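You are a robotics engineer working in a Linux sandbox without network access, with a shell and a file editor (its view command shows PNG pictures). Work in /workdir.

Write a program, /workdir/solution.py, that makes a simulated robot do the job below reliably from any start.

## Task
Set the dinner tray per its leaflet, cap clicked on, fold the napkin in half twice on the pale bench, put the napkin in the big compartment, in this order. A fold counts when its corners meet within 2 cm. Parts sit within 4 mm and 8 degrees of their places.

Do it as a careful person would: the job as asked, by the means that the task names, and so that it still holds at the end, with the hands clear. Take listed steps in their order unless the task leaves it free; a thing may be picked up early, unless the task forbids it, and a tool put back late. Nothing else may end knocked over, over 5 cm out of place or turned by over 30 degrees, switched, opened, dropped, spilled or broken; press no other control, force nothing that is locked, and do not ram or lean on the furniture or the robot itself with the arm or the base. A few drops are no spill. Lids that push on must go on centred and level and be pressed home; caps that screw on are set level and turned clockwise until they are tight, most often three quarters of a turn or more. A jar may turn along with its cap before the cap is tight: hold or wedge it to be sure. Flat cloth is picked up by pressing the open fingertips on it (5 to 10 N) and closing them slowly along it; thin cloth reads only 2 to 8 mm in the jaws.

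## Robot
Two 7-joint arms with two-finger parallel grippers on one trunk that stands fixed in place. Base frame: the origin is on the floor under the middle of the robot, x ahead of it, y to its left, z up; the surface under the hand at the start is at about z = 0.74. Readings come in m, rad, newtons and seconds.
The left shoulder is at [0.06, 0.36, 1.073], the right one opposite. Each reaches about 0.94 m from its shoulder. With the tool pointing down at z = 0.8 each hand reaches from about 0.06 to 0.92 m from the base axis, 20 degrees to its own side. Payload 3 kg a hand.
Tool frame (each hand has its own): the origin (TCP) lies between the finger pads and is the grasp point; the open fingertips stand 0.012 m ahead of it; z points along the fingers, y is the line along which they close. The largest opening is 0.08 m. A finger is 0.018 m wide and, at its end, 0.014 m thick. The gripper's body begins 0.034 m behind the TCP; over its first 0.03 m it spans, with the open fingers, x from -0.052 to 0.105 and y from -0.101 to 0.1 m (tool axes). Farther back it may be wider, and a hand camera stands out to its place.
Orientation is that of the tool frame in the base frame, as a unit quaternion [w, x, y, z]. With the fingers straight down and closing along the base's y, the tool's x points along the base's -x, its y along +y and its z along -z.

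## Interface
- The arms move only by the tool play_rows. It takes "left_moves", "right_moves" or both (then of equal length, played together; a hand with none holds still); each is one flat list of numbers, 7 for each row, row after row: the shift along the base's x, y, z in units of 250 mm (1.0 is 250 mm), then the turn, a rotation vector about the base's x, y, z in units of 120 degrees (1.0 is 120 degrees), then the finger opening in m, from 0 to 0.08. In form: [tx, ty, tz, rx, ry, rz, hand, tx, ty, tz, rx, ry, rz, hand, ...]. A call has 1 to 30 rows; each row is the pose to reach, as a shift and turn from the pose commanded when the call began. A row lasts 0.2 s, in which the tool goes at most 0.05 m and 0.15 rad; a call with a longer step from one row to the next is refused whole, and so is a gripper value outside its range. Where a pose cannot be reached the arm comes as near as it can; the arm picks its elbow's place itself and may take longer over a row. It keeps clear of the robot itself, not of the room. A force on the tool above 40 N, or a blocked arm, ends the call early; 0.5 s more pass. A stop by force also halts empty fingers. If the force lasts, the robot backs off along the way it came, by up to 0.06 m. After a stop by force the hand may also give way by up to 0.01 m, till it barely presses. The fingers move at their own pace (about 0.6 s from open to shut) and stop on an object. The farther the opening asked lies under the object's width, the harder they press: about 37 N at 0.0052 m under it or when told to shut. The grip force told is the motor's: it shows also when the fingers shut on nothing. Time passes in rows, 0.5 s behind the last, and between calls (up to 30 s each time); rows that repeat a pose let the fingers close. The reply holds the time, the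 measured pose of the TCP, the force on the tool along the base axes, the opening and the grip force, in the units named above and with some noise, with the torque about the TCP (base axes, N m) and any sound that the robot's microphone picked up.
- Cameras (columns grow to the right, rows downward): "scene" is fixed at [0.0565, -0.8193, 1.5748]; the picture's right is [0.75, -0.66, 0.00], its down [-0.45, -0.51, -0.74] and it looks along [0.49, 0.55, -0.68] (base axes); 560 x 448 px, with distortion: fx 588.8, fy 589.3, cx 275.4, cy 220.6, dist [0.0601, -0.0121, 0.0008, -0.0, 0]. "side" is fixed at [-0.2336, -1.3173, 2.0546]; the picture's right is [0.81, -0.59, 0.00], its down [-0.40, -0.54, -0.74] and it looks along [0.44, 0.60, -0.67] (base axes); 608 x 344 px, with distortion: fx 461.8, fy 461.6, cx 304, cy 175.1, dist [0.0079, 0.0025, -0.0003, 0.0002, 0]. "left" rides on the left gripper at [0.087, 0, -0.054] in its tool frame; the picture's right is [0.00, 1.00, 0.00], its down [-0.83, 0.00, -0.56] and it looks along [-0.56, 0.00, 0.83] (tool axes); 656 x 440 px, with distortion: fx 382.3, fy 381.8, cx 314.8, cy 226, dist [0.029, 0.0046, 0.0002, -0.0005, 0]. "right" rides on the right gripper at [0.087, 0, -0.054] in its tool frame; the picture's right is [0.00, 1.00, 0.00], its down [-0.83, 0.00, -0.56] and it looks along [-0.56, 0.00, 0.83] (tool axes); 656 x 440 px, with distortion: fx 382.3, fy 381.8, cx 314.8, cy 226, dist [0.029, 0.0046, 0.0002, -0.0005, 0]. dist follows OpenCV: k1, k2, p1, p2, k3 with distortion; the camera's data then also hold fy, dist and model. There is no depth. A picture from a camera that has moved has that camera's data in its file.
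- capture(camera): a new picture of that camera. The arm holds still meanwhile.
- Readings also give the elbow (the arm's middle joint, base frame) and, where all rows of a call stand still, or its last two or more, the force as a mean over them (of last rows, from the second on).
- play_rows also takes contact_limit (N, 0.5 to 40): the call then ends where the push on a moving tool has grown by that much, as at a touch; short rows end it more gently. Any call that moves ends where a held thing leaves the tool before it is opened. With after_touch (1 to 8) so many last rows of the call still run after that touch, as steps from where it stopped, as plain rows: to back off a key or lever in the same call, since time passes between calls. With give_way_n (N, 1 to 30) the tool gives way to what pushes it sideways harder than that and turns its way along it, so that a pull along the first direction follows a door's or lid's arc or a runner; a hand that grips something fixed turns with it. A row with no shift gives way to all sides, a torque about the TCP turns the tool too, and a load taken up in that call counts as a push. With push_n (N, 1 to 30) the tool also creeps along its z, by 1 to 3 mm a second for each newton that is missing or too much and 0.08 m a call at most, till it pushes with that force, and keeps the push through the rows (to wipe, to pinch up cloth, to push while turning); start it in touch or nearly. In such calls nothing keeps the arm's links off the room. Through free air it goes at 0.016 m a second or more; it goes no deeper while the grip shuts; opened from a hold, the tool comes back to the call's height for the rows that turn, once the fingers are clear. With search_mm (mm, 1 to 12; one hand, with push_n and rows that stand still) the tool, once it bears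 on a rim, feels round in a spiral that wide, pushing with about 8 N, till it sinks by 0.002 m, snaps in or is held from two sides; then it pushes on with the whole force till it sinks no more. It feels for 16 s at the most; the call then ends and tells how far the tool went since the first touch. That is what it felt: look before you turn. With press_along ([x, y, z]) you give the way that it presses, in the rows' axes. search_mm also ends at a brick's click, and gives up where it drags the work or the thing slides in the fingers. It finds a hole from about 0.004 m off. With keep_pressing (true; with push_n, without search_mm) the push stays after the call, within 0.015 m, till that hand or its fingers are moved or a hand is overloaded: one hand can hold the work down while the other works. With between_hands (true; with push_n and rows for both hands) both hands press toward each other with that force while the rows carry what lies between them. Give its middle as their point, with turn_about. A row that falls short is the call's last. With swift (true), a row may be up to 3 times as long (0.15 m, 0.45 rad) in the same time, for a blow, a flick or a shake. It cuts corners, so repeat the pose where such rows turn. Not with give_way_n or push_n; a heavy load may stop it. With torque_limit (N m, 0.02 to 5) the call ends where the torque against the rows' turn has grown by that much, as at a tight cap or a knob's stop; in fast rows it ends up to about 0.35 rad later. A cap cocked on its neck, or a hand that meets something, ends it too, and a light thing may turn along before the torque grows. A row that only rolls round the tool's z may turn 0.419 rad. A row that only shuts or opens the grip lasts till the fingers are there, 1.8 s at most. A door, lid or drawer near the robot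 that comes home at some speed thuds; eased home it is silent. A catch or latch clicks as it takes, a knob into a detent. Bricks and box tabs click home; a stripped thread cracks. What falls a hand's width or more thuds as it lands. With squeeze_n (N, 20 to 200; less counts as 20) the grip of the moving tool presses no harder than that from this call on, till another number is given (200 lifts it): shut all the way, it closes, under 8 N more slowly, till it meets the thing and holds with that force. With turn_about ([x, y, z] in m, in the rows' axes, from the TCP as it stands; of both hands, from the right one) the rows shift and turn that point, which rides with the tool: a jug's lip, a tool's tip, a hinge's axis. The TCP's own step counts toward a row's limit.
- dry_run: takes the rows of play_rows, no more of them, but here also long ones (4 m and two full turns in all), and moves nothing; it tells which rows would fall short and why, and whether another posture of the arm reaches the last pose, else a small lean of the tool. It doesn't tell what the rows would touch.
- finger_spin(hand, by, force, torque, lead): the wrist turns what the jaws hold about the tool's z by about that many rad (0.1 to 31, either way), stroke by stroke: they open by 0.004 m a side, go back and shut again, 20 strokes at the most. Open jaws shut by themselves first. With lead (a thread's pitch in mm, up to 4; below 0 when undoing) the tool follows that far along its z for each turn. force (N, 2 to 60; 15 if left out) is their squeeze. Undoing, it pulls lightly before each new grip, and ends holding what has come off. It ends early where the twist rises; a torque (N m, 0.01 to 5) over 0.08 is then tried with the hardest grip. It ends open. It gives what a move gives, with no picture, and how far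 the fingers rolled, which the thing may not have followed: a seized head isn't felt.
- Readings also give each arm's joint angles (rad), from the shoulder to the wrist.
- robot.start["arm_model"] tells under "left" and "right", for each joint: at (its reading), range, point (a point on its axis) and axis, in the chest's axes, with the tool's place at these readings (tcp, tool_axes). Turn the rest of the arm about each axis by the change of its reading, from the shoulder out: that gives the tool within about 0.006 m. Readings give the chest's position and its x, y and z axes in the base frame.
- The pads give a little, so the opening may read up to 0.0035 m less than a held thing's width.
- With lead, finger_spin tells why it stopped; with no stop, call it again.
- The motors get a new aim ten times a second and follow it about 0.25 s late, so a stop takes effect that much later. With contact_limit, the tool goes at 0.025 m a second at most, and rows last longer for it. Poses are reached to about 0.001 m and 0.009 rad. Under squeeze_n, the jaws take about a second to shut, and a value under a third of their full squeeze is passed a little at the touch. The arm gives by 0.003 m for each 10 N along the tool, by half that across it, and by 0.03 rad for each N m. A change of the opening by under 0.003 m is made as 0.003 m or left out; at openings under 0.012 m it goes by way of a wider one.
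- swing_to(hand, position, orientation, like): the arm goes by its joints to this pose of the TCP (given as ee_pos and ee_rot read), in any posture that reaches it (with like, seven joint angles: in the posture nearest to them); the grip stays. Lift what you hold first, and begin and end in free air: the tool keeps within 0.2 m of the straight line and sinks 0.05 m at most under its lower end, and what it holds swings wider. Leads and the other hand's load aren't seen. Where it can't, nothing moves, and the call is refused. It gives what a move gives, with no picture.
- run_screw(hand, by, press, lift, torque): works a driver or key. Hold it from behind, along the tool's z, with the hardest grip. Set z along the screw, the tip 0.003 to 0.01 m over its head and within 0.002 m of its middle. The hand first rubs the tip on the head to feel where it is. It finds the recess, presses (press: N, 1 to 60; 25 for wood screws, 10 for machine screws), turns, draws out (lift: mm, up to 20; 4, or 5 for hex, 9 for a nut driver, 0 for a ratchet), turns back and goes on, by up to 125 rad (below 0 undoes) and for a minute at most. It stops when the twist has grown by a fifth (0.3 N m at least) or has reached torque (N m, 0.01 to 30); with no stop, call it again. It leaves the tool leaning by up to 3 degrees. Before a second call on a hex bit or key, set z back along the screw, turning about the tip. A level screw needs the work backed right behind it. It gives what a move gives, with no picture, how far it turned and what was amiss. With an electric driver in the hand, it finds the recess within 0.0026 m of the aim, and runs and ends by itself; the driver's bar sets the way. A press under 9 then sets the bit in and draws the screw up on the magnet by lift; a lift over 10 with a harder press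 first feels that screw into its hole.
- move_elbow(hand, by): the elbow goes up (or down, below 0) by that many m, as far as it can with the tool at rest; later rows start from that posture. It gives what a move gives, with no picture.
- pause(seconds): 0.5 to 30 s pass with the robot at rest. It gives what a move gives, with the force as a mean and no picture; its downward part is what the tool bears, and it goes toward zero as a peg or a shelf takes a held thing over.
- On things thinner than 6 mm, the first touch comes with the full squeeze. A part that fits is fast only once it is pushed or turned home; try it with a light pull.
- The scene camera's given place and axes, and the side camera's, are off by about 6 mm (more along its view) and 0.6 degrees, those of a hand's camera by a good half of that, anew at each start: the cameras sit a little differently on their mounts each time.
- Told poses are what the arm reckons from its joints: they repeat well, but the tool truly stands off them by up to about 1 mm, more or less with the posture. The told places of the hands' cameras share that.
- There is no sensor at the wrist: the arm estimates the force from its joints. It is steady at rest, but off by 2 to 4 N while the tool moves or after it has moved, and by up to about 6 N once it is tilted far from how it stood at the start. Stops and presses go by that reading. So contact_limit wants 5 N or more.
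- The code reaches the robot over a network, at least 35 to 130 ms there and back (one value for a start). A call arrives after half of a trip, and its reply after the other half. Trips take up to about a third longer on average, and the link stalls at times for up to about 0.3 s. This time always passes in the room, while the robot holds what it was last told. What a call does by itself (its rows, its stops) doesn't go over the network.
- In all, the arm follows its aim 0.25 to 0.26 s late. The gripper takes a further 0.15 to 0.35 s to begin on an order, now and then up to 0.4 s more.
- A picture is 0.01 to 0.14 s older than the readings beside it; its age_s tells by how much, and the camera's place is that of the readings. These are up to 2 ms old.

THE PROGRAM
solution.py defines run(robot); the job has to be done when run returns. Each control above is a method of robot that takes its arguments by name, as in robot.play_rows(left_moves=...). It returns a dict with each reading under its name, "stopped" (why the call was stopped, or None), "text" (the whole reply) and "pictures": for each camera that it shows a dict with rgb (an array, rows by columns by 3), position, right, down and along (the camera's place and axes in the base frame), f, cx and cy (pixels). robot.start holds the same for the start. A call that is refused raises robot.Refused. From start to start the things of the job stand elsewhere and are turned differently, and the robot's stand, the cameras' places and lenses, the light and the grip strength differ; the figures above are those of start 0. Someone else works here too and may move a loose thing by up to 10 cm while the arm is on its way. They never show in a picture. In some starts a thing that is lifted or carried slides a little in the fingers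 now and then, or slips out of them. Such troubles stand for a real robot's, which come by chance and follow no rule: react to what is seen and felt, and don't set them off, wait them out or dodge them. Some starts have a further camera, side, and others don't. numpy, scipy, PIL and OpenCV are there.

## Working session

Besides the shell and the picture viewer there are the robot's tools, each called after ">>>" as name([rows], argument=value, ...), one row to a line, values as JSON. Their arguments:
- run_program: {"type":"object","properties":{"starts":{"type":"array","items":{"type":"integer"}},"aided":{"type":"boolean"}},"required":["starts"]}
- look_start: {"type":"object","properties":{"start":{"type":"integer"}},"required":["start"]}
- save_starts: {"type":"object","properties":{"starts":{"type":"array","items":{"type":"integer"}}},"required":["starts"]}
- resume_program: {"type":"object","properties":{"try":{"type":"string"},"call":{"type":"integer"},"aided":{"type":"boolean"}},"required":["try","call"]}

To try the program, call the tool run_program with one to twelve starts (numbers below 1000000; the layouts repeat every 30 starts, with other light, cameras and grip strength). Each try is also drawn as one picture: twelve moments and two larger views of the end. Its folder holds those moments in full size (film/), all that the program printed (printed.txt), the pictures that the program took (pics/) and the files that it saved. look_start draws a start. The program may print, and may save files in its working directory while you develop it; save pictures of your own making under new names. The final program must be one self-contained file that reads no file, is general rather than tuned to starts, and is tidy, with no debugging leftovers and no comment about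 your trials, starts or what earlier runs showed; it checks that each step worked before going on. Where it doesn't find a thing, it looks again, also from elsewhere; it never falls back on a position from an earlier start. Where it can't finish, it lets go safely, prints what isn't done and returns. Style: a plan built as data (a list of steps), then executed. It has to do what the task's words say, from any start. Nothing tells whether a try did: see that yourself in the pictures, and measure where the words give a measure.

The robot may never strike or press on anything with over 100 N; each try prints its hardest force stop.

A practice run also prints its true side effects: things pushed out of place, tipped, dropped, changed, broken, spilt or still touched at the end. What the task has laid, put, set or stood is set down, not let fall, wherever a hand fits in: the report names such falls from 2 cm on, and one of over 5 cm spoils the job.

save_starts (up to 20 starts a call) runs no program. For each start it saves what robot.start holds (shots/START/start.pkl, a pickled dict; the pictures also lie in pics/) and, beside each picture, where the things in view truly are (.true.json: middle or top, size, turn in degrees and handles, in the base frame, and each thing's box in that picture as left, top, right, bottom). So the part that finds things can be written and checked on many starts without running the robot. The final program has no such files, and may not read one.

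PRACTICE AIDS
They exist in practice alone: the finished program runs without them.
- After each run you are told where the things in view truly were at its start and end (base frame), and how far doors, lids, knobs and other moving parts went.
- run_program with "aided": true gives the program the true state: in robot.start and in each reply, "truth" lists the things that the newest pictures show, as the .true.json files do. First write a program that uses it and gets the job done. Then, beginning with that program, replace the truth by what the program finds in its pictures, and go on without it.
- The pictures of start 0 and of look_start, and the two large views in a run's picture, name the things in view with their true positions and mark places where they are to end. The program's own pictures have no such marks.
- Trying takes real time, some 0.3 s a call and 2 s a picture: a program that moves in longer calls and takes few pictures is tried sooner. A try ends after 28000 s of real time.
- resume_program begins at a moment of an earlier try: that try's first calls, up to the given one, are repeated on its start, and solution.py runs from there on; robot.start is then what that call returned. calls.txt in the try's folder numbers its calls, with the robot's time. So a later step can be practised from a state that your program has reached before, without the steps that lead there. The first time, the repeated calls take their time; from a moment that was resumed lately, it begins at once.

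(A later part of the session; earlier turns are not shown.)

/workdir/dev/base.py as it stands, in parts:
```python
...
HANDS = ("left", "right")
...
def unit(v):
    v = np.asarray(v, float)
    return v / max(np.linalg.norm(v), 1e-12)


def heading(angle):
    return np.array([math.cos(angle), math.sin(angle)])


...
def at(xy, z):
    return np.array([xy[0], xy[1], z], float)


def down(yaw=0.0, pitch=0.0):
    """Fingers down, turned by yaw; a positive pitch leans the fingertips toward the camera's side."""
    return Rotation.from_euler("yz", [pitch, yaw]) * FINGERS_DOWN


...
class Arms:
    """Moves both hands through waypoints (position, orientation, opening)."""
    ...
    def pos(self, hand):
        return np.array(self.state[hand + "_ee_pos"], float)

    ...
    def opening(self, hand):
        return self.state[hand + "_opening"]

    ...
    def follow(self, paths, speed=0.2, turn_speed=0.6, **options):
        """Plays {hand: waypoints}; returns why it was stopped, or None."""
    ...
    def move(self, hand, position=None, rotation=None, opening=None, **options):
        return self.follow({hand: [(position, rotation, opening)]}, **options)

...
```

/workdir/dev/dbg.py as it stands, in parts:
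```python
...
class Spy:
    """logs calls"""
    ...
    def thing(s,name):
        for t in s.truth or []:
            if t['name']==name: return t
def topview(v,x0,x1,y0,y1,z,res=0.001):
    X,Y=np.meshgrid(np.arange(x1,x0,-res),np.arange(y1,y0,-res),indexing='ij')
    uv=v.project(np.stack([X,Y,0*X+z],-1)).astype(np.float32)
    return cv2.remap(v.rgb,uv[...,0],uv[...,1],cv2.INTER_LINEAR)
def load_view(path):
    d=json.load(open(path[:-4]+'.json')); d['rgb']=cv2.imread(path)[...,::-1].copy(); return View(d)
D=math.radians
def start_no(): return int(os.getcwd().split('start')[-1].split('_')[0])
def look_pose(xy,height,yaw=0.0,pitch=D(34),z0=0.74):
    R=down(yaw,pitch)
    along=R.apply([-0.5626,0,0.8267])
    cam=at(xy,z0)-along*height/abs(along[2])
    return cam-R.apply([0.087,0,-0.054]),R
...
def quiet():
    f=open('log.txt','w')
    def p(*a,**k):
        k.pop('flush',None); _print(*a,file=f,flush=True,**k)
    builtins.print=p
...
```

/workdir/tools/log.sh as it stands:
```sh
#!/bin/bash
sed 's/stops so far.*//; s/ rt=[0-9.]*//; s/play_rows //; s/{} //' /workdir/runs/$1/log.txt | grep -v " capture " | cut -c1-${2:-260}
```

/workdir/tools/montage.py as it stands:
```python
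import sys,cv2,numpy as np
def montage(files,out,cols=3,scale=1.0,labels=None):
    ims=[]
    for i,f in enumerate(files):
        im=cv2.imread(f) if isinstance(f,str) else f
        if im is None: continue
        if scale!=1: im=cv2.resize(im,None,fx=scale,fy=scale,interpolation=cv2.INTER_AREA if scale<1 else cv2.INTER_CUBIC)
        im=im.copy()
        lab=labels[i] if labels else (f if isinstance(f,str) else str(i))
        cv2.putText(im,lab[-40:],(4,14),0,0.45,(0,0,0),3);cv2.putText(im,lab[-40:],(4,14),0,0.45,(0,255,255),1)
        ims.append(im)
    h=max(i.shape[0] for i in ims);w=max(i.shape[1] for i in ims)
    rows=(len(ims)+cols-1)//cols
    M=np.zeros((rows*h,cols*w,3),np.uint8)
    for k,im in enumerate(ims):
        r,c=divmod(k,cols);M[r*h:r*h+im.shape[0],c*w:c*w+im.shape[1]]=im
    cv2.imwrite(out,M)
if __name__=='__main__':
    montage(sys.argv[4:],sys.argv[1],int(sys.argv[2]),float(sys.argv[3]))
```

```bash
cd /workdir; tools/log.sh 013_start3 200;  ls runs/013_start3/pics/*.png | tail -11 | xargs python3 tools/montage.py view/a.png 4 0.5
```

```text
PINCH (0.445, -0.125) 45 0.06 10 0
  #1 t=53.0 | r[11] [0.4448, -0.1251, 0.7681] F[1.0, 1.7, 1.0] o=0.0599 g=0.1 || 
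  #2 {'contact_limit': 6} t=54.8 | r[6] [0.4456, -0.1249, 0.7543] F[0.6, 0.4, 0.9] o=0.0599 g=0.0 || 
  #3 {'push_n': 10} t=61.0 | r[4] [0.446, -0.1246, 0.754] F[1.7, -0.7, 10.0] o=0.0029 g=5.7 || 
napkin [[0.407, -0.113, 0.741], [0.452, -0.371, 0.742], [0.452, -0.382, 0.741], [0.429, -0.106, 0.74]] 0.769 0.41
  #5 t=62.5 | r[4] [0.4446, -0.1258, 0.7797] F[0.2, 1.6, -1.3] o=0.0028 g=4.9 || 
napkin [[0.407, -0.129, 0.744], [0.453, -0.371, 0.742], [0.453, -0.382, 0.741], [0.43, -0.107, 0.741]] 0.78 0.42
  #7 t=64.0 | r[4] [0.4455, -0.1255, 0.7539] F[1.4, -0.3, 9.8] o=0.0028 g=5.1 || 
  #8 t=65.8 | r[1] [0.446, -0.1256, 0.7543] F[1.2, 1.4, 1.5] o=0.0598 g=0.1 || 
  #9 t=66.9 | r[2] [0.4445, -0.1251, 0.7895] F[0.7, 2.1, 0.6] o=0.0598 g=0.0 || 
PINCH (0.47, -0.2) 0 0.05 15 0
  #10 t=69.3 | r[9] [0.4707, -0.2003, 0.7682] F[1.1, 1.9, -1.0] o=0.0498 g=0.1 || 
  #11 {'contact_limit': 6} t=71.1 | r[6] [0.4708, -0.2002, 0.7542] F[1.3, 1.6, 0.4] o=0.0498 g=0.0 || 
  #12 {'push_n': 15} t=73.5 | r[4] [0.4713, -0.1997, 0.7538] F[1.6, 0.5, 11.7] o=0.0098 g=38.9 || 
napkin [[0.381, -0.102, 0.741], [0.446, -0.352, 0.742], [0.449, -0.367, 0.741], [0.407, -0.086, 0.741]] 0.78 0.41
  #14 t=74.9 | r[4] [0.47, -0.2002, 0.777] F[2.3, 0.5, -1.3] o=0.0095 g=36.8 || 
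napkin [[0.381, -0.101, 0.741], [0.442, -0.352, 0.741], [0.449, -0.367, 0.741], [0.407, -0.086, 0.741]] 0.784 0.42
  #16 t=76.4 | r[4] [0.4712, -0.1994, 0.7539] F[-0.3, -0.6, 16.0] o=0.0095 g=37.1 || 
  #17 t=78.7 | r[1] [0.4712, -0.1995, 0.7543] F[0.5, 1.2, -1.0] o=0.0494 g=0.1 || 
  #18 t=79.7 | r[2] [0.4703, -0.2, 0.7875] F[1.0, 1.2, 0.0] o=0.0494 g=0.0 || 
PINCH (0.5, -0.27) 90 0.06 7 1
  #19 t=83.4 | r[16] [0.4995, -0.2701, 0.7678] F[1.2, 1.3, 0.0] o=0.0605 g=0.0 || 
  #20 {'contact_limit': 6} t=85.2 | r[6] [0.5007, -0.2698, 0.754] F[0.9, 0.8, 2.9] o=0.0596 g=0.1 || 
  #21 {'push_n': 7} t=89.8 | r[20] [0.5008, -0.2698, 0.7538] F[1.2, 1.1, 6.5] o=0.0077 g=36.8 || 
napkin [[0.38, -0.099, 0.741], [0.446, -0.35, 0.759], [0.46, -0.374, 0.741], [0.405, -0.084, 0.741]] 0.774 0.41
  #23 t=91.3 | r[4] [0.4999, -0.27, 0.7809] F[0.7, 3.0, -1.7] o=0.0071 g=34.2 || 
napkin [[0.38, -0.099, 0.741], [0.449, -0.357, 0.741], [0.475, -0.374, 0.741], [0.405, -0.084, 0.741]] 0.793 0.41
  #25 t=92.8 | r[4] [0.5004, -0.27, 0.7541] F[1.7, 1.0, 7.3] o=0.007 g=33.9 || 
  #26 t=95.0 | r[1] [0.5003, -0.2698, 0.7545] F[2.4, 1.6, -0.3] o=0.0601 g=0.1 || 
  #27 t=96.0 | r[2] [0.4999, -0.2702, 0.7908] F[0.0, 2.4, -1.0] o=0.0601 g=0.2 || 
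PINCH (0.51, -0.34) 0 0.04 5 1
  #28 t=99.8 | r[16] [0.51, -0.3396, 0.7685] F[1.4, 1.2, 0.7] o=0.0401 g=0.1 || 
  #29 {'contact_limit': 6} t=101.5 | r[6] [0.5103, -0.3399, 0.754] F[0.1, 0.8, 0.0] o=0.0401 g=0.0 || 
  #30 {'push_n': 5} t=106.5 | r[14] [0.5108, -0.3402, 0.754] F[0.8, 0.8, 4.9] o=0.0016 g=40.6 || 
napkin [[0.38, -0.095, 0.741], [0.417, -0.366, 0.741], [0.459, -0.382, 0.741], [0.406, -0.08, 0.741]] 0.759 0.47
  #32 t=108.0 | r[4] [0.5101, -0.34, 0.7815] F[1.1, 3.6, -0.9] o=0.0016 g=41.0 || 
napkin [[0.38, -0.095, 0.741], [0.427, -0.367, 0.741], [0.456, -0.384, 0.741], [0.406, -0.08, 0.741]] 0.784 0.47
  #34 t=109.5 | r[4] [0.5105, -0.3403, 0.7539] F[-2.3, 0.6, 8.2] o=0.0016 g=40.9 || 
  #35 t=110.9 | r[1] [0.511, -0.3404, 0.7539] F[0.1, -0.6, 5.6] o=0.0395 g=0.2 || 
  #36 t=111.9 | r[2] [0.5096, -0.3398, 0.7918] F[1.1, 0.7, -1.5] o=0.0396 g=0.0 || 
PINCH (0.51, -0.12) 0 0.06 20 0
  #37 t=114.1 | r[8] [0.5103, -0.1195, 0.7687] F[1.3, 1.5, 0.8] o=0.0596 g=0.0 || 
  #38 {'contact_limit': 6} t=115.8 | r[6] [0.5108, -0.1201, 0.7547] F[0.9, 0.3, 2.0] o=0.0596 g=0.0 || 
  #39 {'push_n': 20} t=121.9 | r[4] [0.513, -0.1198, 0.7539] F[-0.8, -2.0, 19.1] o=0.0044 g=7.3 || 
napkin [[0.387, -0.079, 0.742], [0.42, -0.345, 0.741], [0.46, -0.365, 0.741], [0.41, -0.07, 0.741]] 0.767 0.43
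  #41 t=123.9 | r[4] [0.5099, -0.1205, 0.7756] F[0.8, 1.4, -0.8] o=0.0024 g=41.2 || 
napkin [[0.395, -0.079, 0.741], [0.42, -0.344, 0.741], [0.46, -0.363, 0.741], [0.414, -0.073, 0.741]] 0.787 0.42
  #43 t=125.5 | r[4] [0.5112, -0.1197, 0.7537] F[-0.5, 0.8, 15.0] o=0.0024 g=40.8 || 
  #44 t=127.8 | r[1] [0.5111, -0.1201, 0.7542] F[1.1, 2.4, 0.5] o=0.0598 g=0.1 || 
  #45 t=128.8 | r[2] [0.5099, -0.1204, 0.7857] F[1.4, 2.0, -1.1] o=0.0598 g=0.1 || 
  #46 t=130.5 | r[6] [0.5409, -0.2152, 0.9771] F[0.8, 0.7, -0.5] o=0.0797 g=0.0 || 
napkin [[0.384, -0.068, 0.744], [0.42, -0.351, 0.741], [0.461, -0.368, 0.741], [0.402, -0.06, 0.741]] 0.758 0.49
```

View /workdir/view/a.png

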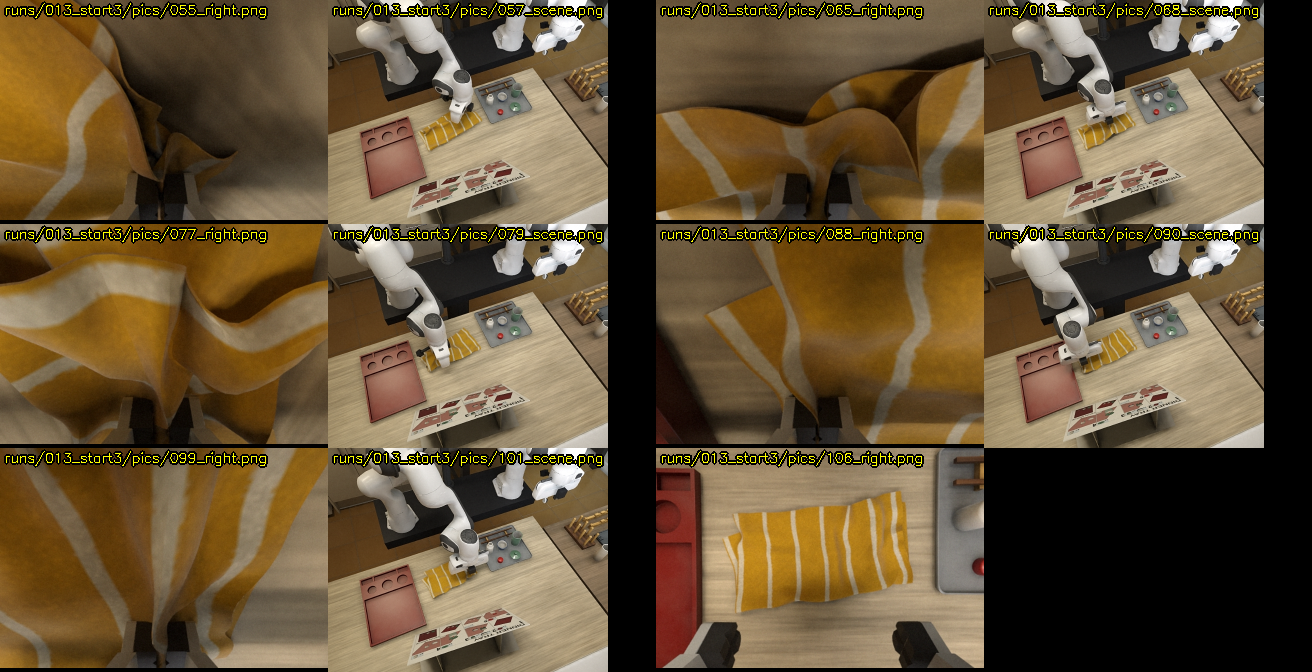

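```bash
cd /workdir; cat > /tmp/v.py <<'E'
import sys; sys.path.insert(0,'/workdir/dev')
from dbg import *
import glob
ims=[]
for d in ['007_start3','007_start9','007_start27']:
    fs=sorted(glob.glob(f'runs/{d}/pics/*_left.png'))[1:3]
    for f in fs:
        v=load_view(f); im=topview(v,0.48,0.88,-0.02,0.42,0.742,0.001)
        ims.append(im[...,::-1])
cv2.imwrite('view/a.png',np.vstack([np.hstack(ims[0::2]),np.hstack(ims[1::2])]))
E
python3 /tmp/v.py
```

```text
(no output)
```

View /workdir/view/a.png

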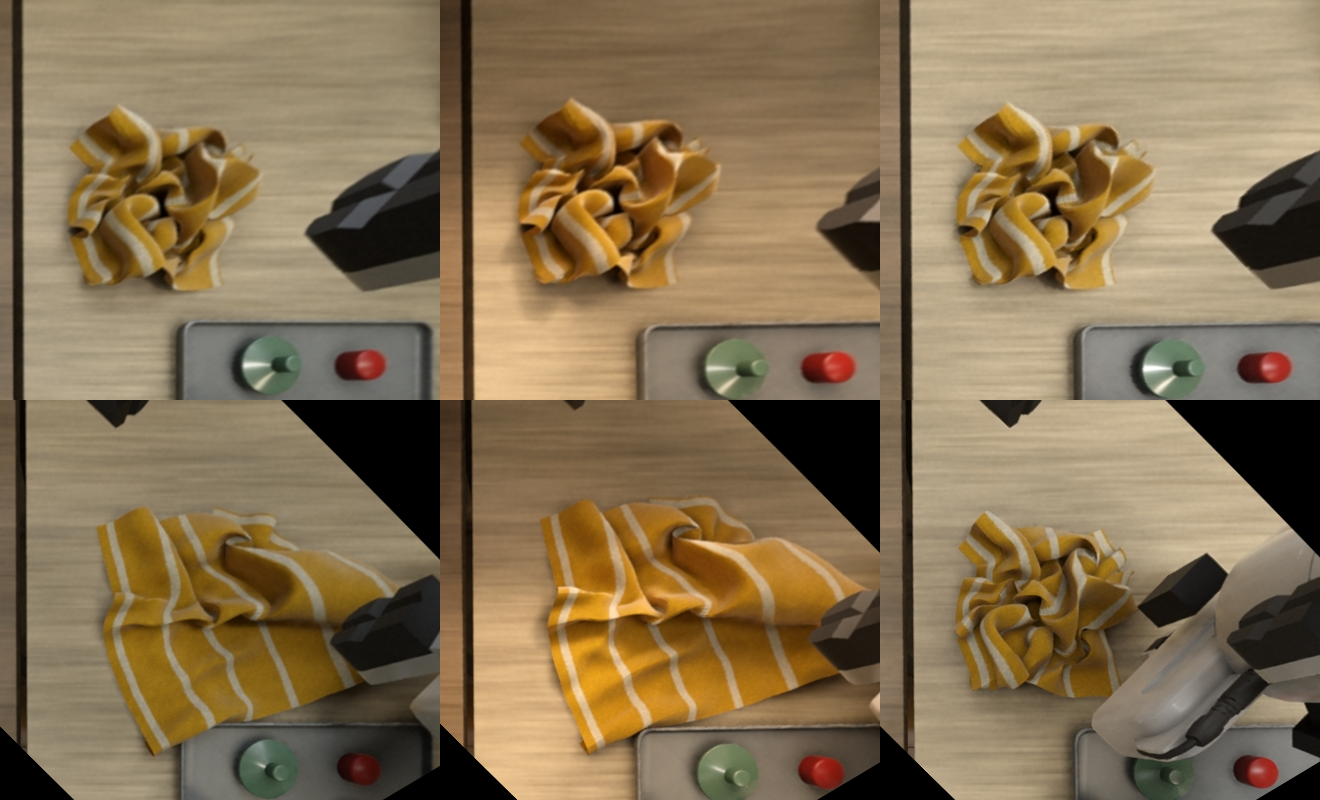

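```bash
cd /workdir; cat > dev/cl.py <<'E'
from dbg import *
class Lab:
    def __init__(s,robot):
        quiet(); s.robot=Spy(robot); s.A=Arms(s.robot)
        for h in HANDS:
            if s.A.grip[h]<0.011: s.A.grip[h]=0
    def cap(s,c,tag=''):
        s.robot.capture(camera=c); t=s.robot.thing('napkin')
        if t: s.C=np.array(t['own_corners']); s.O=np.array(t['corners'])
        C=s.C; d=lambda i,j: round(1000*np.linalg.norm(C[i]-C[j]))
        print('NAP',tag,t and (t['own_corners'],t['top_z'],t['lies_open']),'d03',d(0,3),'d12',d(1,2),'d01',d(0,1),'d02',d(0,2),'d13',d(1,3),'d23',d(2,3)); return C
    def go(s,*seq,**k):
        why=s.A.follow({h:[q[h] for q in seq] for h in seq[0]},**k)
        if why: print('WHY',why)
        return why
    def pinch(s,spots,op=0.04,push=7,step=0.004):
        A=s.A
        A.follow({h:[(at(xy,0.84),R,op),(at(xy,0.772),)] for h,(xy,R) in spots.items()})
        for h,(xy,R) in spots.items(): A.move(h,at(xy,0.745),speed=0.025,contact_limit=6)
        A.follow({h:[(None,None,g) for g in np.r_[op,np.arange(op,0.0119,-step),0,0]] for h in spots},push_n=push)
        print('GRIP',[(A.opening(h),A.state[h+'_grasp_force']) for h in spots])
    def release(s,hands,op=0.04,push=4,step=0.006):
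        A=s.A
        for h in hands: A.move(h,at(A.pos(h),0.745),speed=0.025,contact_limit=5)
        A.follow({h:[(None,None,g) for g in np.r_[0,np.arange(0.014,op,step),op,op]] for h in hands},push_n=push)
        A.follow({h:[(A.pos(h)+[0,0,0.02],),(A.pos(h)+[0,0,0.12],)] for h in hands},speed=0.1)
    def top(s,tag,xy=(0.5,-0.215),ht=0.36):
        if s.A.pos('left')[1]<0.1: s.A.move('left',[0.45,0.3,1.05],down(0))
        s.A.move('right',*look_pose(xy,ht),0.08); return s.cap('right',tag)
E
cat > solution.py <<'E'
import sys; sys.path.insert(0,'/workdir/dev')
from cl import *
def run(robot):
    L=Lab(robot); A=L.A; s=start_no(); v=s%4
    A.move('left',[0.55,0.5,1.05],down(D(-45)))
    C=L.cap('left','heap')
    c1=C[1,:2]+0.014
    A.move('right',[0.5,0.0,1.0],down(D(45)),0.04)
    L.pinch({'right':(c1,down(D(45)))})
    end=c1+[(0.02,-0.16),(0.05,-0.15),(0.03,-0.13),(0.06,-0.18)][v]
    A.follow({'right':[(A.pos('right')+[0,0,0.02],),(at(end,0.775),),(at(end,0.765),)]},speed=0.12)
    L.release(['right'])
    A.move('right',[0.5,-0.15,0.95])
    A.move('left',*look_pose([0.66,0.22],0.36,D(-45),D(25)),0.08)
    C=L.cap('left','drawn')
    ins=0.014
    def spot(i,j,sg):
        u=unit(C[j,:2]-C[i,:2]); n=sg*np.array([-u[1],u[0]])
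        return C[i,:2]+ins*(u+n),down(math.atan2(*(u+n)[::-1]))
    L.pinch({'left':spot(0,1,1),'right':spot(1,0,-1)})
    L.cap('left','pinched'); L.cap('right')
    mid=(A.pos('left')+A.pos('right'))/2
    d=A.pos('left')-A.pos('right'); a0=math.atan2(d[1],d[0]); w0=np.linalg.norm(d); print('w0',w0)
    def pose(x,y,z,a=D(90),w=0.278):
        e=at(heading(a),0)*w/2; m=np.array([x,y,z])
        return {'left':(m+e,down(a-D(135))),'right':(m-e,down(a-D(45)))}
    L.go(pose(*mid[:2],0.80,a0,w0),pose(*mid[:2],0.92,a0),pose(0.56,0.12,1.08,(a0+D(90))/2),pose(0.45,-0.05,1.08),pose(0.38,-0.21,1.08),speed=0.15)
    L.cap('scene','hang')
    L.go(pose(0.39,-0.21,1.04),pose(0.60,-0.21,0.85),speed=0.1)
    L.go(pose(0.56,-0.21,0.88),pose(0.48,-0.21,0.82),speed=0.1)
    L.cap('left'); C=L.cap('right','before')
    L.go({'left':(at(C[3,:2]+[0.018,-0.02],0.768),),'right':(at(C[2,:2]+[0.018,0.02],0.768),)},speed=0.08)
    L.release(HANDS)
    L.top('fold1')
E
```

```text
(no output)
```

>>> run_program(starts=[0,1,2,3], aided=true)

```text
start 0: the program ran to its end; ended at 76 s after 33 calls; force stops 0; side effects: none; picture: runs/014_start0/film.png
truly, at the start (base frame, m): tea cup middle [0.459, 0.168, 0.78], turned -90.0 degrees; dipping dish middle [0.459, 0.086, 0.757], turned -90.0 degrees; vinegar flask middle [0.459, 0.01, 0.779], turned -90.0 degrees; tea cup lid middle [0.537, 0.128, 0.758], turned -90.0 degrees; walnut chopstick middle [0.37, 0.088, 0.759], turned -90.0 degrees; walnut chopstick middle [0.404, 0.088, 0.759], turned -90.0 degrees; flask cap middle [0.537, 0.038, 0.754], turned -90.0 degrees; napkin middle [0.672, 0.264, 0.757], its own corners [[0.613, 0.327, 0.741], [0.594, 0.187, 0.741], [0.751, 0.198, 0.741], [0.734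, 0.344, 0.741]], 25% lying open; pale bench top [0.696, -0.25, 0.74], turned -90.0 degrees; big compartment top [0.576, -0.525, 0.745], turned -90.0 degrees; bamboo peg middle [0.597, 0.525, 0.791], turned -90.0 degrees; bamboo peg middle [0.553, 0.525, 0.791], turned -90.0 degrees; bamboo peg middle [0.509, 0.525, 0.791], turned -90.0 degrees; chopstick cup middle [0.686, 0.548, 0.79], turned -90.0 degrees; bamboo peg middle [0.597, 0.57, 0.791], turned -90.0 degrees; bamboo peg middle [0.465, 0.525, 0.791], turned -90.0 degrees
truly, at the end (base frame, m): tea cup middle [0.459, 0.168, 0.78], turned -90.0 degrees; dipping dish middle [0.459, 0.086, 0.757], turned -90.0 degrees; vinegar flask middle [0.459, 0.01, 0.779], turned -90.0 degrees; tea cup lid middle [0.537, 0.128, 0.758], turned -90.0 degrees; walnut chopstick middle [0.37, 0.088, 0.759], turned -90.0 degrees; walnut chopstick middle [0.404, 0.088, 0.759], turned -90.0 degrees; flask cap middle [0.537, 0.038, 0.754], turned -90.0 degrees; napkin middle [0.505, -0.212, 0.744], its own corners [[0.417, -0.07, 0.741], [0.446, -0.361, 0.748], [0.434, -0.356, 0.741], [0.445, -0.056, 0.741]], 47% lying open; pale bench top [0.696, -0.25, 0.74], turned -90.0 degrees; big compartment top [0.576, -0.525, 0.745], turned -90.0 degrees; bamboo peg middle [0.465, 0.525, 0.791], turned -90.0 degrees; bamboo peg middle [0.509, 0.525, 0.791], turned -90.0 degrees; bamboo peg middle [0.465, 0.57, 0.791], turned -90.0 degrees; grey prep tray middle [0.462, 0.088, 0.748], turned -90.0 degrees; dinner tray leaflet middle [0.873, -0.265, 0.873], turned -94.0 degrees; peg block middle [0.531, 0.547, 0.749], turned -90.0 degrees

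start 1: the program ran to its end; ended at 66 s after 33 calls; force stops 0; side effects: none; picture: runs/014_start1/film.png
truly, at the start (base frame, m): tea cup middle [0.444, 0.179, 0.78], turned -92.0 degrees; dipping dish middle [0.441, 0.097, 0.757], turned -92.0 degrees; vinegar flask middle [0.439, 0.021, 0.779], turned -92.0 degrees; tea cup lid middle [0.52, 0.137, 0.758], turned -92.0 degrees; walnut chopstick middle [0.352, 0.102, 0.759], turned -92.0 degrees; walnut chopstick middle [0.386, 0.101, 0.759], turned -92.0 degrees; flask cap middle [0.518, 0.047, 0.754], turned -92.0 degrees; napkin middle [0.672, 0.264, 0.757], its own corners [[0.613, 0.327, 0.741], [0.594, 0.187, 0.741], [0.751, 0.198, 0.741], [0.734, 0.344, 0.741]], 25% lying open; pale bench top [0.696, -0.25, 0.74], turned -90.0 degrees; big compartment top [0.576, -0.525, 0.745], turned -90.0 degrees; grey prep tray middle [0.444, 0.099, 0.748], turned -92.0 degrees; bamboo peg middle [0.553, 0.525, 0.791], turned -90.0 degrees; bamboo peg middle [0.597, 0.525, 0.791], turned -90.0 degrees; bamboo peg middle [0.509, 0.525, 0.791], turned -90.0 degrees; bamboo peg middle [0.465, 0.525, 0.791], turned -90.0 degrees; dinner tray leaflet middle [0.876, -0.372, 0.873], turned -92.0 degrees
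truly, at the end (base frame, m): tea cup middle [0.444, 0.179, 0.78], turned -92.0 degrees; dipping dish middle [0.441, 0.097, 0.757], turned -92.0 degrees; vinegar flask middle [0.439, 0.021, 0.779], turned -92.0 degrees; tea cup lid middle [0.52, 0.137, 0.758], turned -92.0 degrees; walnut chopstick middle [0.352, 0.102, 0.759], turned -92.0 degrees; walnut chopstick middle [0.386, 0.101, 0.759], turned -92.0 degrees; flask cap middle [0.518, 0.047, 0.754], turned -92.0 degrees; napkin middle [0.506, -0.208, 0.744], its own corners [[0.437, -0.057, 0.741], [0.432, -0.354, 0.75], [0.419, -0.349, 0.741], [0.46, -0.046, 0.741]], 48% lying open; pale bench top [0.696, -0.25, 0.74], turned -90.0 degrees; big compartment top [0.576, -0.525, 0.745], turned -90.0 degrees; bamboo peg middle [0.465, 0.525, 0.791], turned -90.0 degrees; bamboo peg middle [0.509, 0.525, 0.791], turned -90.0 degrees; bamboo peg middle [0.553, 0.525, 0.791], turned -90.0 degrees; grey prep tray middle [0.444, 0.099, 0.748], turned -92.0 degrees; bamboo peg middle [0.597, 0.525, 0.791], turned -90.0 degrees; bamboo peg middle [0.465, 0.57, 0.791], turned -90.0 degrees

start 2: the program ran to its end; ended at 78 s after 33 calls; force stops 0; side effects: none; picture: runs/014_start2/film.png
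truly, at the start (base frame, m): tea cup middle [0.449, 0.182, 0.78], turned -95.0 degrees; dipping dish middle [0.442, 0.1, 0.757], turned -95.0 degrees; vinegar flask middle [0.435, 0.024, 0.779], turned -95.0 degrees; tea cup lid middle [0.523, 0.135, 0.758], turned -95.0 degrees; walnut chopstick middle [0.353, 0.109, 0.759], turned -95.0 degrees; walnut chopstick middle [0.387, 0.107, 0.759], turned -95.0 degrees; flask cap middle [0.515, 0.045, 0.754], turned -95.0 degrees; napkin middle [0.672, 0.264, 0.757], its own corners [[0.613, 0.327, 0.741], [0.594, 0.187, 0.741], [0.751, 0.198, 0.741], [0.734, 0.344, 0.741]], 25% lying open; pale bench top [0.696, -0.25, 0.74], turned -90.0 degrees; big compartment top [0.576, -0.525, 0.745], turned -90.0 degrees; dinner tray leaflet middle [0.768, -0.142, 0.873], turned -82.0 degrees; grey prep tray middle [0.445, 0.102, 0.748], turned -95.0 degrees; bamboo peg middle [0.509, 0.525, 0.791], turned -90.0 degrees; bamboo peg middle [0.553, 0.525, 0.791], turned -90.0 degrees; bamboo peg middle [0.465, 0.525, 0.791], turned -90.0 degrees; bamboo peg middle [0.597, 0.525, 0.791], turned -90.0 degrees
truly, at the end (base frame, m): tea cup middle [0.449, 0.183, 0.78], turned -95.0 degrees; dipping dish middle [0.442, 0.101, 0.757], turned -95.0 degrees; vinegar flask middle [0.436, 0.025, 0.779], turned -94.0 degrees; tea cup lid middle [0.523, 0.137, 0.758], turned -95.0 degrees; walnut chopstick middle [0.354, 0.11, 0.759], turned -95.0 degrees; walnut chopstick middle [0.388, 0.107, 0.759], turned -95.0 degrees; flask cap middle [0.516, 0.047, 0.754], turned -95.0 degrees; napkin middle [0.52, -0.208, 0.746], its own corners [[0.471, -0.056, 0.741], [0.443, -0.342, 0.753], [0.436, -0.342, 0.741], [0.491, -0.052, 0.741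]], 39% lying open; pale bench top [0.696, -0.25, 0.74], turned -90.0 degrees; big compartment top [0.576, -0.525, 0.745], turned -90.0 degrees; dinner tray leaflet middle [0.79, -0.211, 0.873], turned -81.0 degrees; bamboo peg middle [0.465, 0.525, 0.791], turned -90.0 degrees; bamboo peg middle [0.509, 0.525, 0.791], turned -90.0 degrees; bamboo peg middle [0.553, 0.525, 0.791], turned -90.0 degrees; grey prep tray middle [0.446, 0.103, 0.748], turned -94.0 degrees; bamboo peg middle [0.597, 0.525, 0.791], turned -90.0 degrees

start 3: the program ran to its end; ended at 73 s after 33 calls; force stops 1, the hardest at 40 N; side effects: none; picture: runs/014_start3/film.png
truly, at the start (base frame, m): tea cup middle [0.434, 0.193, 0.78], turned -90.0 degrees; dipping dish middle [0.434, 0.111, 0.757], turned -90.0 degrees; vinegar flask middle [0.433, 0.035, 0.779], turned -90.0 degrees; tea cup lid middle [0.512, 0.152, 0.758], turned -90.0 degrees; walnut chopstick middle [0.345, 0.113, 0.759], turned -90.0 degrees; walnut chopstick middle [0.379, 0.113, 0.759], turned -90.0 degrees; flask cap middle [0.511, 0.062, 0.754], turned -90.0 degrees; napkin middle [0.672, 0.265, 0.757], its own corners [[0.613, 0.327, 0.741], [0.594, 0.187, 0.741], [0.751, 0.199, 0.741], [0.734, 0.344, 0.741]], 25% lying open; pale bench top [0.696, -0.25, 0.74], turned -90.0 degrees; big compartment top [0.576, -0.525, 0.745], turned -90.0 degrees; dinner tray leaflet middle [0.826, -0.26, 0.873], turned -95.0 degrees; grey prep tray middle [0.437, 0.113, 0.748], turned -90.0 degrees; bamboo peg middle [0.509, 0.525, 0.791], turned -90.0 degrees; bamboo peg middle [0.553, 0.525, 0.791], turned -90.0 degrees; bamboo peg middle [0.465, 0.525, 0.791], turned -90.0 degrees; bamboo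 peg middle [0.597, 0.525, 0.791], turned -90.0 degrees
truly, at the end (base frame, m): tea cup middle [0.436, 0.195, 0.78], turned -90.0 degrees; dipping dish middle [0.436, 0.113, 0.757], turned -90.0 degrees; vinegar flask middle [0.435, 0.037, 0.779], turned -90.0 degrees; tea cup lid middle [0.514, 0.155, 0.758], turned -90.0 degrees; walnut chopstick middle [0.347, 0.115, 0.759], turned -90.0 degrees; walnut chopstick middle [0.38, 0.115, 0.759], turned -90.0 degrees; flask cap middle [0.513, 0.064, 0.754], turned -90.0 degrees; napkin middle [0.703, 0.214, 0.751], its own corners [[0.552, 0.278, 0.741], [0.745, 0.034, 0.741], [0.795, 0.219, 0.741], [0.759, 0.335, 0.741]], 49% lying open; pale bench top [0.696, -0.25, 0.74], turned -90.0 degrees; big compartment top [0.576, -0.525, 0.745], turned -90.0 degrees; grey prep tray middle [0.439, 0.115, 0.748], turned -90.0 degrees; dinner tray leaflet middle [0.826, -0.26, 0.873], turned -95.0 degrees; chopstick cup middle [0.686, 0.548, 0.79], turned -90.0 degrees; bamboo peg middle [0.597, 0.57, 0.791], turned -90.0 degrees; peg block middle [0.531, 0.548, 0.749], turned -90.0 degrees; bamboo peg middle [0.465, 0.525, 0.791], turned -90.0 degrees
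```

```bash
cd /workdir; for s in 0 1 2 3; do echo == $s; grep -E "NAP|GRIP|WHY|w0|SHORT" runs/014_start$s/log.txt | cut -c1-230 | grep -v "NAP  "; done; for s in 0 1 2 3; do ls runs/014_start$s/pics/*.png | grep -v /000_ | sed -n '2p;5p;$p'; done | xargs python3 tools/montage.py view/a.png 3 0.62
```

```text
== 0
NAP heap ([[0.613, 0.327, 0.741], [0.594, 0.187, 0.741], [0.751, 0.198, 0.741], [0.734, 0.344, 0.741]], 0.804, 0.25) d03 122 d12 157 d01 141 d02 189 d13 210 d23 147
GRIP [(0.0021, 16.6)]
NAP drawn ([[0.547, 0.305, 0.741], [0.616, 0.024, 0.746], [0.775, 0.206, 0.741], [0.757, 0.328, 0.741]], 0.798, 0.48) d03 211 d12 242 d01 289 d02 249 d13 335 d23 123
GRIP [(0.0024, 6.1), (0.0021, 20.5)]
NAP pinched ([[0.555, 0.318, 0.74], [0.617, 0.026, 0.754], [0.775, 0.206, 0.741], [0.758, 0.328, 0.741]], 0.797, 0.45) d03 203 d12 240 d01 299 d02 247 d13 334 d23 123
w0 0.2588924293987756
NAP hang ([[0.347, -0.056, 1.062], [0.367, -0.362, 1.077], [0.392, -0.367, 0.807], [0.361, -0.067, 0.807]], 1.078, 0.16) d03 256 d12 271 d01 307 d02 405 d13 400 d23 302
NAP before ([[0.45, -0.057, 0.806], [0.467, -0.362, 0.821], [0.447, -0.366, 0.741], [0.445, -0.053, 0.741]], 0.823, 0.45) d03 65 d12 83 d01 306 d02 316 d13 320 d23 313
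NAP fold1 ([[0.417, -0.07, 0.741], [0.446, -0.361, 0.748], [0.434, -0.356, 0.741], [0.445, -0.056, 0.741]], 0.766, 0.47) d03 31 d12 15 d01 293 d02 287 d13 305 d23 300
== 1
NAP heap ([[0.613, 0.327, 0.741], [0.594, 0.187, 0.741], [0.751, 0.198, 0.741], [0.734, 0.344, 0.741]], 0.804, 0.25) d03 122 d12 157 d01 141 d02 189 d13 210 d23 147
GRIP [(0.0101, 37.2)]
NAP drawn ([[0.549, 0.316, 0.741], [0.647, 0.031, 0.744], [0.777, 0.213, 0.741], [0.756, 0.343, 0.741]], 0.801, 0.48) d03 209 d12 224 d01 301 d02 250 d13 331 d23 132
GRIP [(0.0018, 38.9), (0.0018, 38.9)]
NAP pinched ([[0.552, 0.326, 0.74], [0.648, 0.034, 0.754], [0.777, 0.213, 0.741], [0.756, 0.343, 0.741]], 0.799, 0.43) d03 205 d12 221 d01 308 d02 252 d13 328 d23 132
w0 0.27020157290437824
NAP hang ([[0.348, -0.056, 1.066], [0.366, -0.364, 1.076], [0.387, -0.359, 0.806], [0.398, -0.046, 0.814]], 1.086, 0.17) d03 257 d12 271 d01 309 d02 401 d13 413 d23 313
NAP before ([[0.45, -0.056, 0.811], [0.467, -0.362, 0.82], [0.433, -0.362, 0.741], [0.459, -0.045, 0.741]], 0.831, 0.47) d03 71 d12 86 d01 307 d02 314 d13 327 d23 318
NAP fold1 ([[0.437, -0.057, 0.741], [0.432, -0.354, 0.75], [0.419, -0.349, 0.741], [0.46, -0.046, 0.741]], 0.772, 0.48) d03 25 d12 17 d01 297 d02 293 d13 309 d23 306
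== 2
NAP heap ([[0.613, 0.327, 0.741], [0.594, 0.187, 0.741], [0.751, 0.198, 0.741], [0.734, 0.344, 0.741]], 0.804, 0.25) d03 122 d12 157 d01 141 d02 189 d13 210 d23 147
GRIP [(0.0027, 5.0)]
NAP drawn ([[0.565, 0.338, 0.741], [0.628, 0.056, 0.744], [0.774, 0.211, 0.741], [0.756, 0.343, 0.741]], 0.8, 0.46) d03 191 d12 213 d01 289 d02 245 d13 314 d23 133
GRIP [(0.0023, 7.9), (0.0025, 3.8)]
NAP pinched ([[0.57, 0.351, 0.742], [0.631, 0.061, 0.755], [0.774, 0.211, 0.741], [0.756, 0.343, 0.741]], 0.8, 0.41) d03 186 d12 208 d01 297 d02 247 d13 309 d23 133
w0 0.2588960022866325
NAP hang ([[0.348, -0.056, 1.062], [0.369, -0.361, 1.076], [0.402, -0.352, 0.808], [0.373, -0.057, 0.844]], 1.079, 0.16) d03 219 d12 270 d01 306 d02 394 d13 382 d23 299
NAP before ([[0.449, -0.056, 0.805], [0.468, -0.36, 0.822], [0.449, -0.354, 0.741], [0.503, -0.04, 0.741]], 0.826, 0.43) d03 85 d12 83 d01 305 d02 305 d13 332 d23 319
NAP fold1 ([[0.471, -0.056, 0.741], [0.443, -0.342, 0.753], [0.436, -0.342, 0.741], [0.491, -0.052, 0.741]], 0.767, 0.39) d03 20 d12 14 d01 288 d02 288 d13 294 d23 295
== 3
NAP heap ([[0.613, 0.327, 0.741], [0.594, 0.187, 0.741], [0.751, 0.199, 0.741], [0.734, 0.344, 0.741]], 0.804, 0.25) d03 122 d12 157 d01 141 d02 188 d13 210 d23 146
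GRIP [(0.0103, 35.0)]
NAP drawn ([[0.544, 0.275, 0.741], [0.656, 0.002, 0.743], [0.786, 0.212, 0.741], [0.757, 0.332, 0.741]], 0.8, 0.51) d03 220 d12 247 d01 295 d02 250 d13 345 d23 123
GRIP [(0.0191, 0.0), (0.0188, 0.1)]
NAP pinched ([[0.55, 0.285, 0.741], [0.657, 0.013, 0.763], [0.786, 0.212, 0.741], [0.757, 0.332, 0.741]], 0.799, 0.49) d03 212 d12 238 d01 293 d02 247 d13 335 d23 123
w0 0.26317494181627554
NAP hang ([[0.55, 0.285, 0.741], [0.667, 0.0, 0.741], [0.786, 0.212, 0.741], [0.757, 0.332, 0.741]], 0.799, 0.51) d03 212 d12 243 d01 308 d02 247 d13 344 d23 123
NAP before ([[0.55, 0.285, 0.741], [0.667, 0.0, 0.741], [0.786, 0.212, 0.741], [0.757, 0.332, 0.741]], 0.799, 0.51) d03 212 d12 243 d01 308 d02 247 d13 344 d23 123
  #27 play_rows {} rt=9.7 t=61.6 | l[21] [0.7034, 0.2226, 0.7803] F[-9.2, 4.8, 2.3] o=0.0 g=30.6 | r[21] [0.7235, 0.0801, 0.7808] F[10.0, -6.9, -0.9] o=0.0 g=31.7 || right hand SHORT: row 11 (row 11: the arm would meet the other a
WHY fell short
NAP fold1 ([[0.552, 0.278, 0.741], [0.745, 0.034, 0.741], [0.795, 0.219, 0.741], [0.759, 0.335, 0.741]], 0.787, 0.49) d03 215 d12 192 d01 311 d02 250 d13 301 d23 121
```

View /workdir/view/a.png

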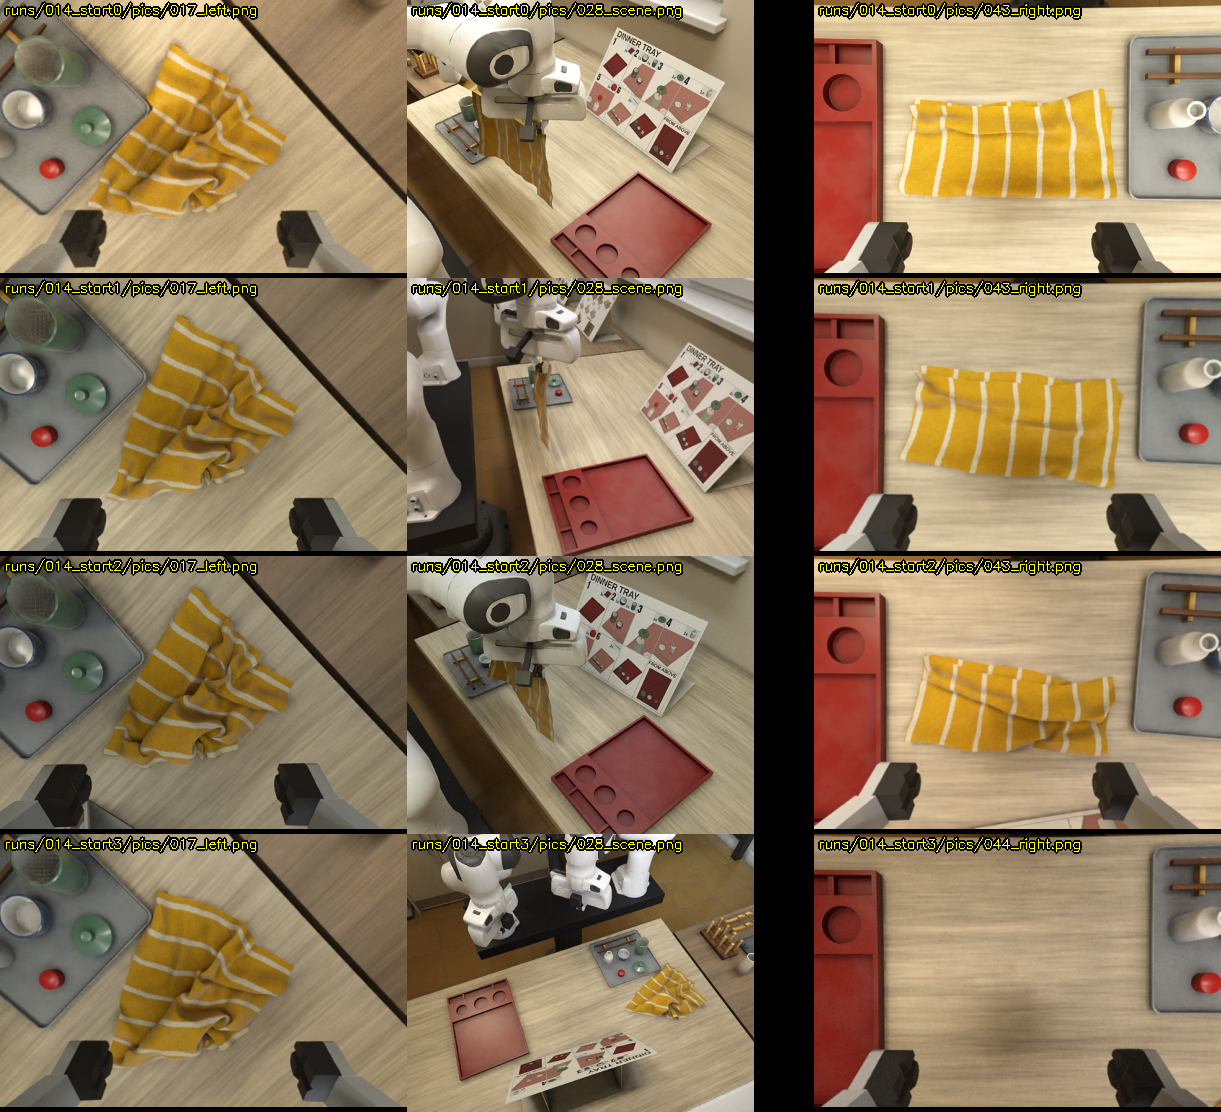

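```bash
cd /workdir; tools/log.sh 014_start2 200 | grep -E "GRIP|push_n|#2[0-9]" | cut -c1-220; cat > solution.py <<'E'
import sys; sys.path.insert(0,'/workdir/dev')
from cl import *
def run(robot):
    L=Lab(robot); A=L.A; h='left'
    C=L.cap('right','start'); O=L.O
    near=(C[0,:2]+C[3,:2])/2; far=O[np.argmax(O[:,0]+O[:,1]),:2]
    e=unit(far-near); n=np.array([e[1],-e[0]]); a=math.atan2(-n[1],-n[0])-D(180)
    p=(near+far)/2+0.025*n; print(near,far,p,a)
    A.move('right',[0.45,-0.5,1.05],down(D(-90+10),D(0)))
    A.move(h,at(p,0.9),down(a),0.07)
    L.pinch({h:(p,down(a))},op=0.07,push=8)
    L.cap(h,'pinched')
    A.follow({h:[(at(p+0.0*n,0.79),),(at(p+0.10*n,0.93),),(at(p+0.12*n,1.07),down(D(-90))),([0.5,-0.08,1.08],)]},speed=0.12)
    L.cap('right','hang'); L.cap('scene')
    A.follow({h:[([0.5,-0.085,1.04],),([0.5,-0.28,0.86],),([0.5,-0.25,0.885],),([0.5,-0.17,0.83],)]},speed=0.1)
    L.cap('right'); C=L.cap(h,'before')
    t=(C[1,:2]+C[2,:2])/2
    A.move(h,at(t+(p-near),0.775),speed=0.08)
    L.cap(h,'down')
    L.release([h],op=0.07)
    L.top('fold2',(0.5,-0.16),0.3)
E
```

```text
  #6 {'push_n': 7} t=16.9 | r[11] [0.6088, 0.2024, 0.7539] F[-1.1, 1.9, 6.9] o=0.0027 g=5.0
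GRIP [(0.0027, 5.0)]
  #9 {'push_n': 4} t=28.8 | r[8] [0.6383, 0.07, 0.7537] F[-0.1, -3.1, 4.8] o=0.0408 g=0.1
  #17 {'push_n': 7} t=49.9 | l[11] [0.5828, 0.3269, 0.7542] F[0.7, -2.3, 6.1] o=0.0023 g=7.9 | r[11] [0.6391, 0.0742, 0.7538] F[-0.4, 3.2, 6.7] o=0.0025 g=3.8
GRIP [(0.0023, 7.9), (0.0025, 3.8)]
  #20 t=56.1 | l[28] [0.3787, -0.0698, 1.0766] F[1.2, -0.1, 0.3] o=0.0021 g=7.2 | r[28] [0.3796, -0.3499, 1.0744] F[1.0, 1.5, -0.5] o=0.002 g=37.9
  #22 t=60.3 | l[17] [0.6008, -0.071, 0.8496] F[0.4, -0.1, 1.2] o=0.0021 g=7.3 | r[17] [0.6, -0.3494, 0.8497] F[-0.9, 0.5, 0.2] o=0.002 g=37.8
  #23 t=62.7 | l[9] [0.4798, -0.071, 0.8203] F[-0.1, -1.5, -0.4] o=0.0021 g=7.6 | r[9] [0.4797, -0.3499, 0.8201] F[-1.0, 1.4, -1.4] o=0.002 g=38.3
  #26 t=64.3 | l[5] [0.5208, -0.0602, 0.7685] F[-0.9, 1.1, -0.1] o=0.0021 g=7.6 | r[5] [0.467, -0.3337, 0.7683] F[-0.6, -0.2, -0.6] o=0.002 g=38.4
  #27 {'contact_limit': 5} t=65.9 | l[5] [0.5208, -0.0605, 0.7549] F[1.2, 1.1, 2.9] o=0.0021 g=6.9 || stopped in row 5 (left hand): touch
  #28 {'contact_limit': 5} t=67.4 | r[5] [0.468, -0.3328, 0.7542] F[-2.3, 1.8, 3.5] o=0.002 g=37.7 || stopped in row 5 (right hand): touch
  #29 {'push_n': 4} t=70.5 | l[8] [0.5209, -0.061, 0.7544] F[-0.4, -1.4, 3.2] o=0.0402 g=0.0 | r[8] [0.4676, -0.3328, 0.754] F[-1.2, -0.2, 9.3] o=0.0377 g=0.2
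```

>>> resume_program(try="014_start1", call=33, aided=true)

```text
start 1: the program ran to its end; ended at 112 s after 21 calls; force stops 0; side effects: none; picture: runs/015_start1/film.png
truly, at the start (base frame, m): tea cup middle [0.444, 0.179, 0.78], turned -92.0 degrees; dipping dish middle [0.441, 0.097, 0.757], turned -92.0 degrees; vinegar flask middle [0.439, 0.021, 0.779], turned -92.0 degrees; tea cup lid middle [0.52, 0.137, 0.758], turned -92.0 degrees; walnut chopstick middle [0.352, 0.102, 0.759], turned -92.0 degrees; walnut chopstick middle [0.386, 0.101, 0.759], turned -92.0 degrees; flask cap middle [0.518, 0.047, 0.754], turned -92.0 degrees; napkin middle [0.672, 0.264, 0.757], its own corners [[0.613, 0.327, 0.741], [0.594, 0.187, 0.741], [0.751, 0.198, 0.741], [0.734, 0.344, 0.741]], 25% lying open; pale bench top [0.696, -0.25, 0.74], turned -90.0 degrees; big compartment top [0.576, -0.525, 0.745], turned -90.0 degrees; grey prep tray middle [0.444, 0.099, 0.748], turned -92.0 degrees; bamboo peg middle [0.553, 0.525, 0.791], turned -90.0 degrees; bamboo peg middle [0.597, 0.525, 0.791], turned -90.0 degrees; bamboo peg middle [0.509, 0.525, 0.791], turned -90.0 degrees; bamboo peg middle [0.465, 0.525, 0.791], turned -90.0 degrees; dinner tray leaflet middle [0.876, -0.372, 0.873], turned -92.0 degrees
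truly, at the end (base frame, m): tea cup middle [0.444, 0.179, 0.78], turned -92.0 degrees; dipping dish middle [0.441, 0.097, 0.757], turned -92.0 degrees; vinegar flask middle [0.439, 0.021, 0.779], turned -92.0 degrees; tea cup lid middle [0.52, 0.137, 0.758], turned -92.0 degrees; walnut chopstick middle [0.352, 0.102, 0.759], turned -92.0 degrees; walnut chopstick middle [0.386, 0.101, 0.759], turned -92.0 degrees; flask cap middle [0.518, 0.047, 0.754], turned -92.0 degrees; napkin middle [0.516, -0.193, 0.752], its own corners [[0.466, -0.104, 0.741], [0.449, -0.147, 0.741], [0.492, -0.085, 0.741], [0.506, -0.11, 0.754]], 22% lying open; pale bench top [0.696, -0.25, 0.74], turned -90.0 degrees; big compartment top [0.576, -0.525, 0.745], turned -90.0 degrees; bamboo peg middle [0.465, 0.525, 0.791], turned -90.0 degrees; grey prep tray middle [0.444, 0.099, 0.748], turned -92.0 degrees; bamboo peg middle [0.509, 0.525, 0.791], turned -90.0 degrees; bamboo peg middle [0.553, 0.525, 0.791], turned -90.0 degrees; bamboo peg middle [0.597, 0.525, 0.791], turned -90.0 degrees; bamboo peg middle [0.465, 0.57, 0.791], turned -90.0 degrees
```

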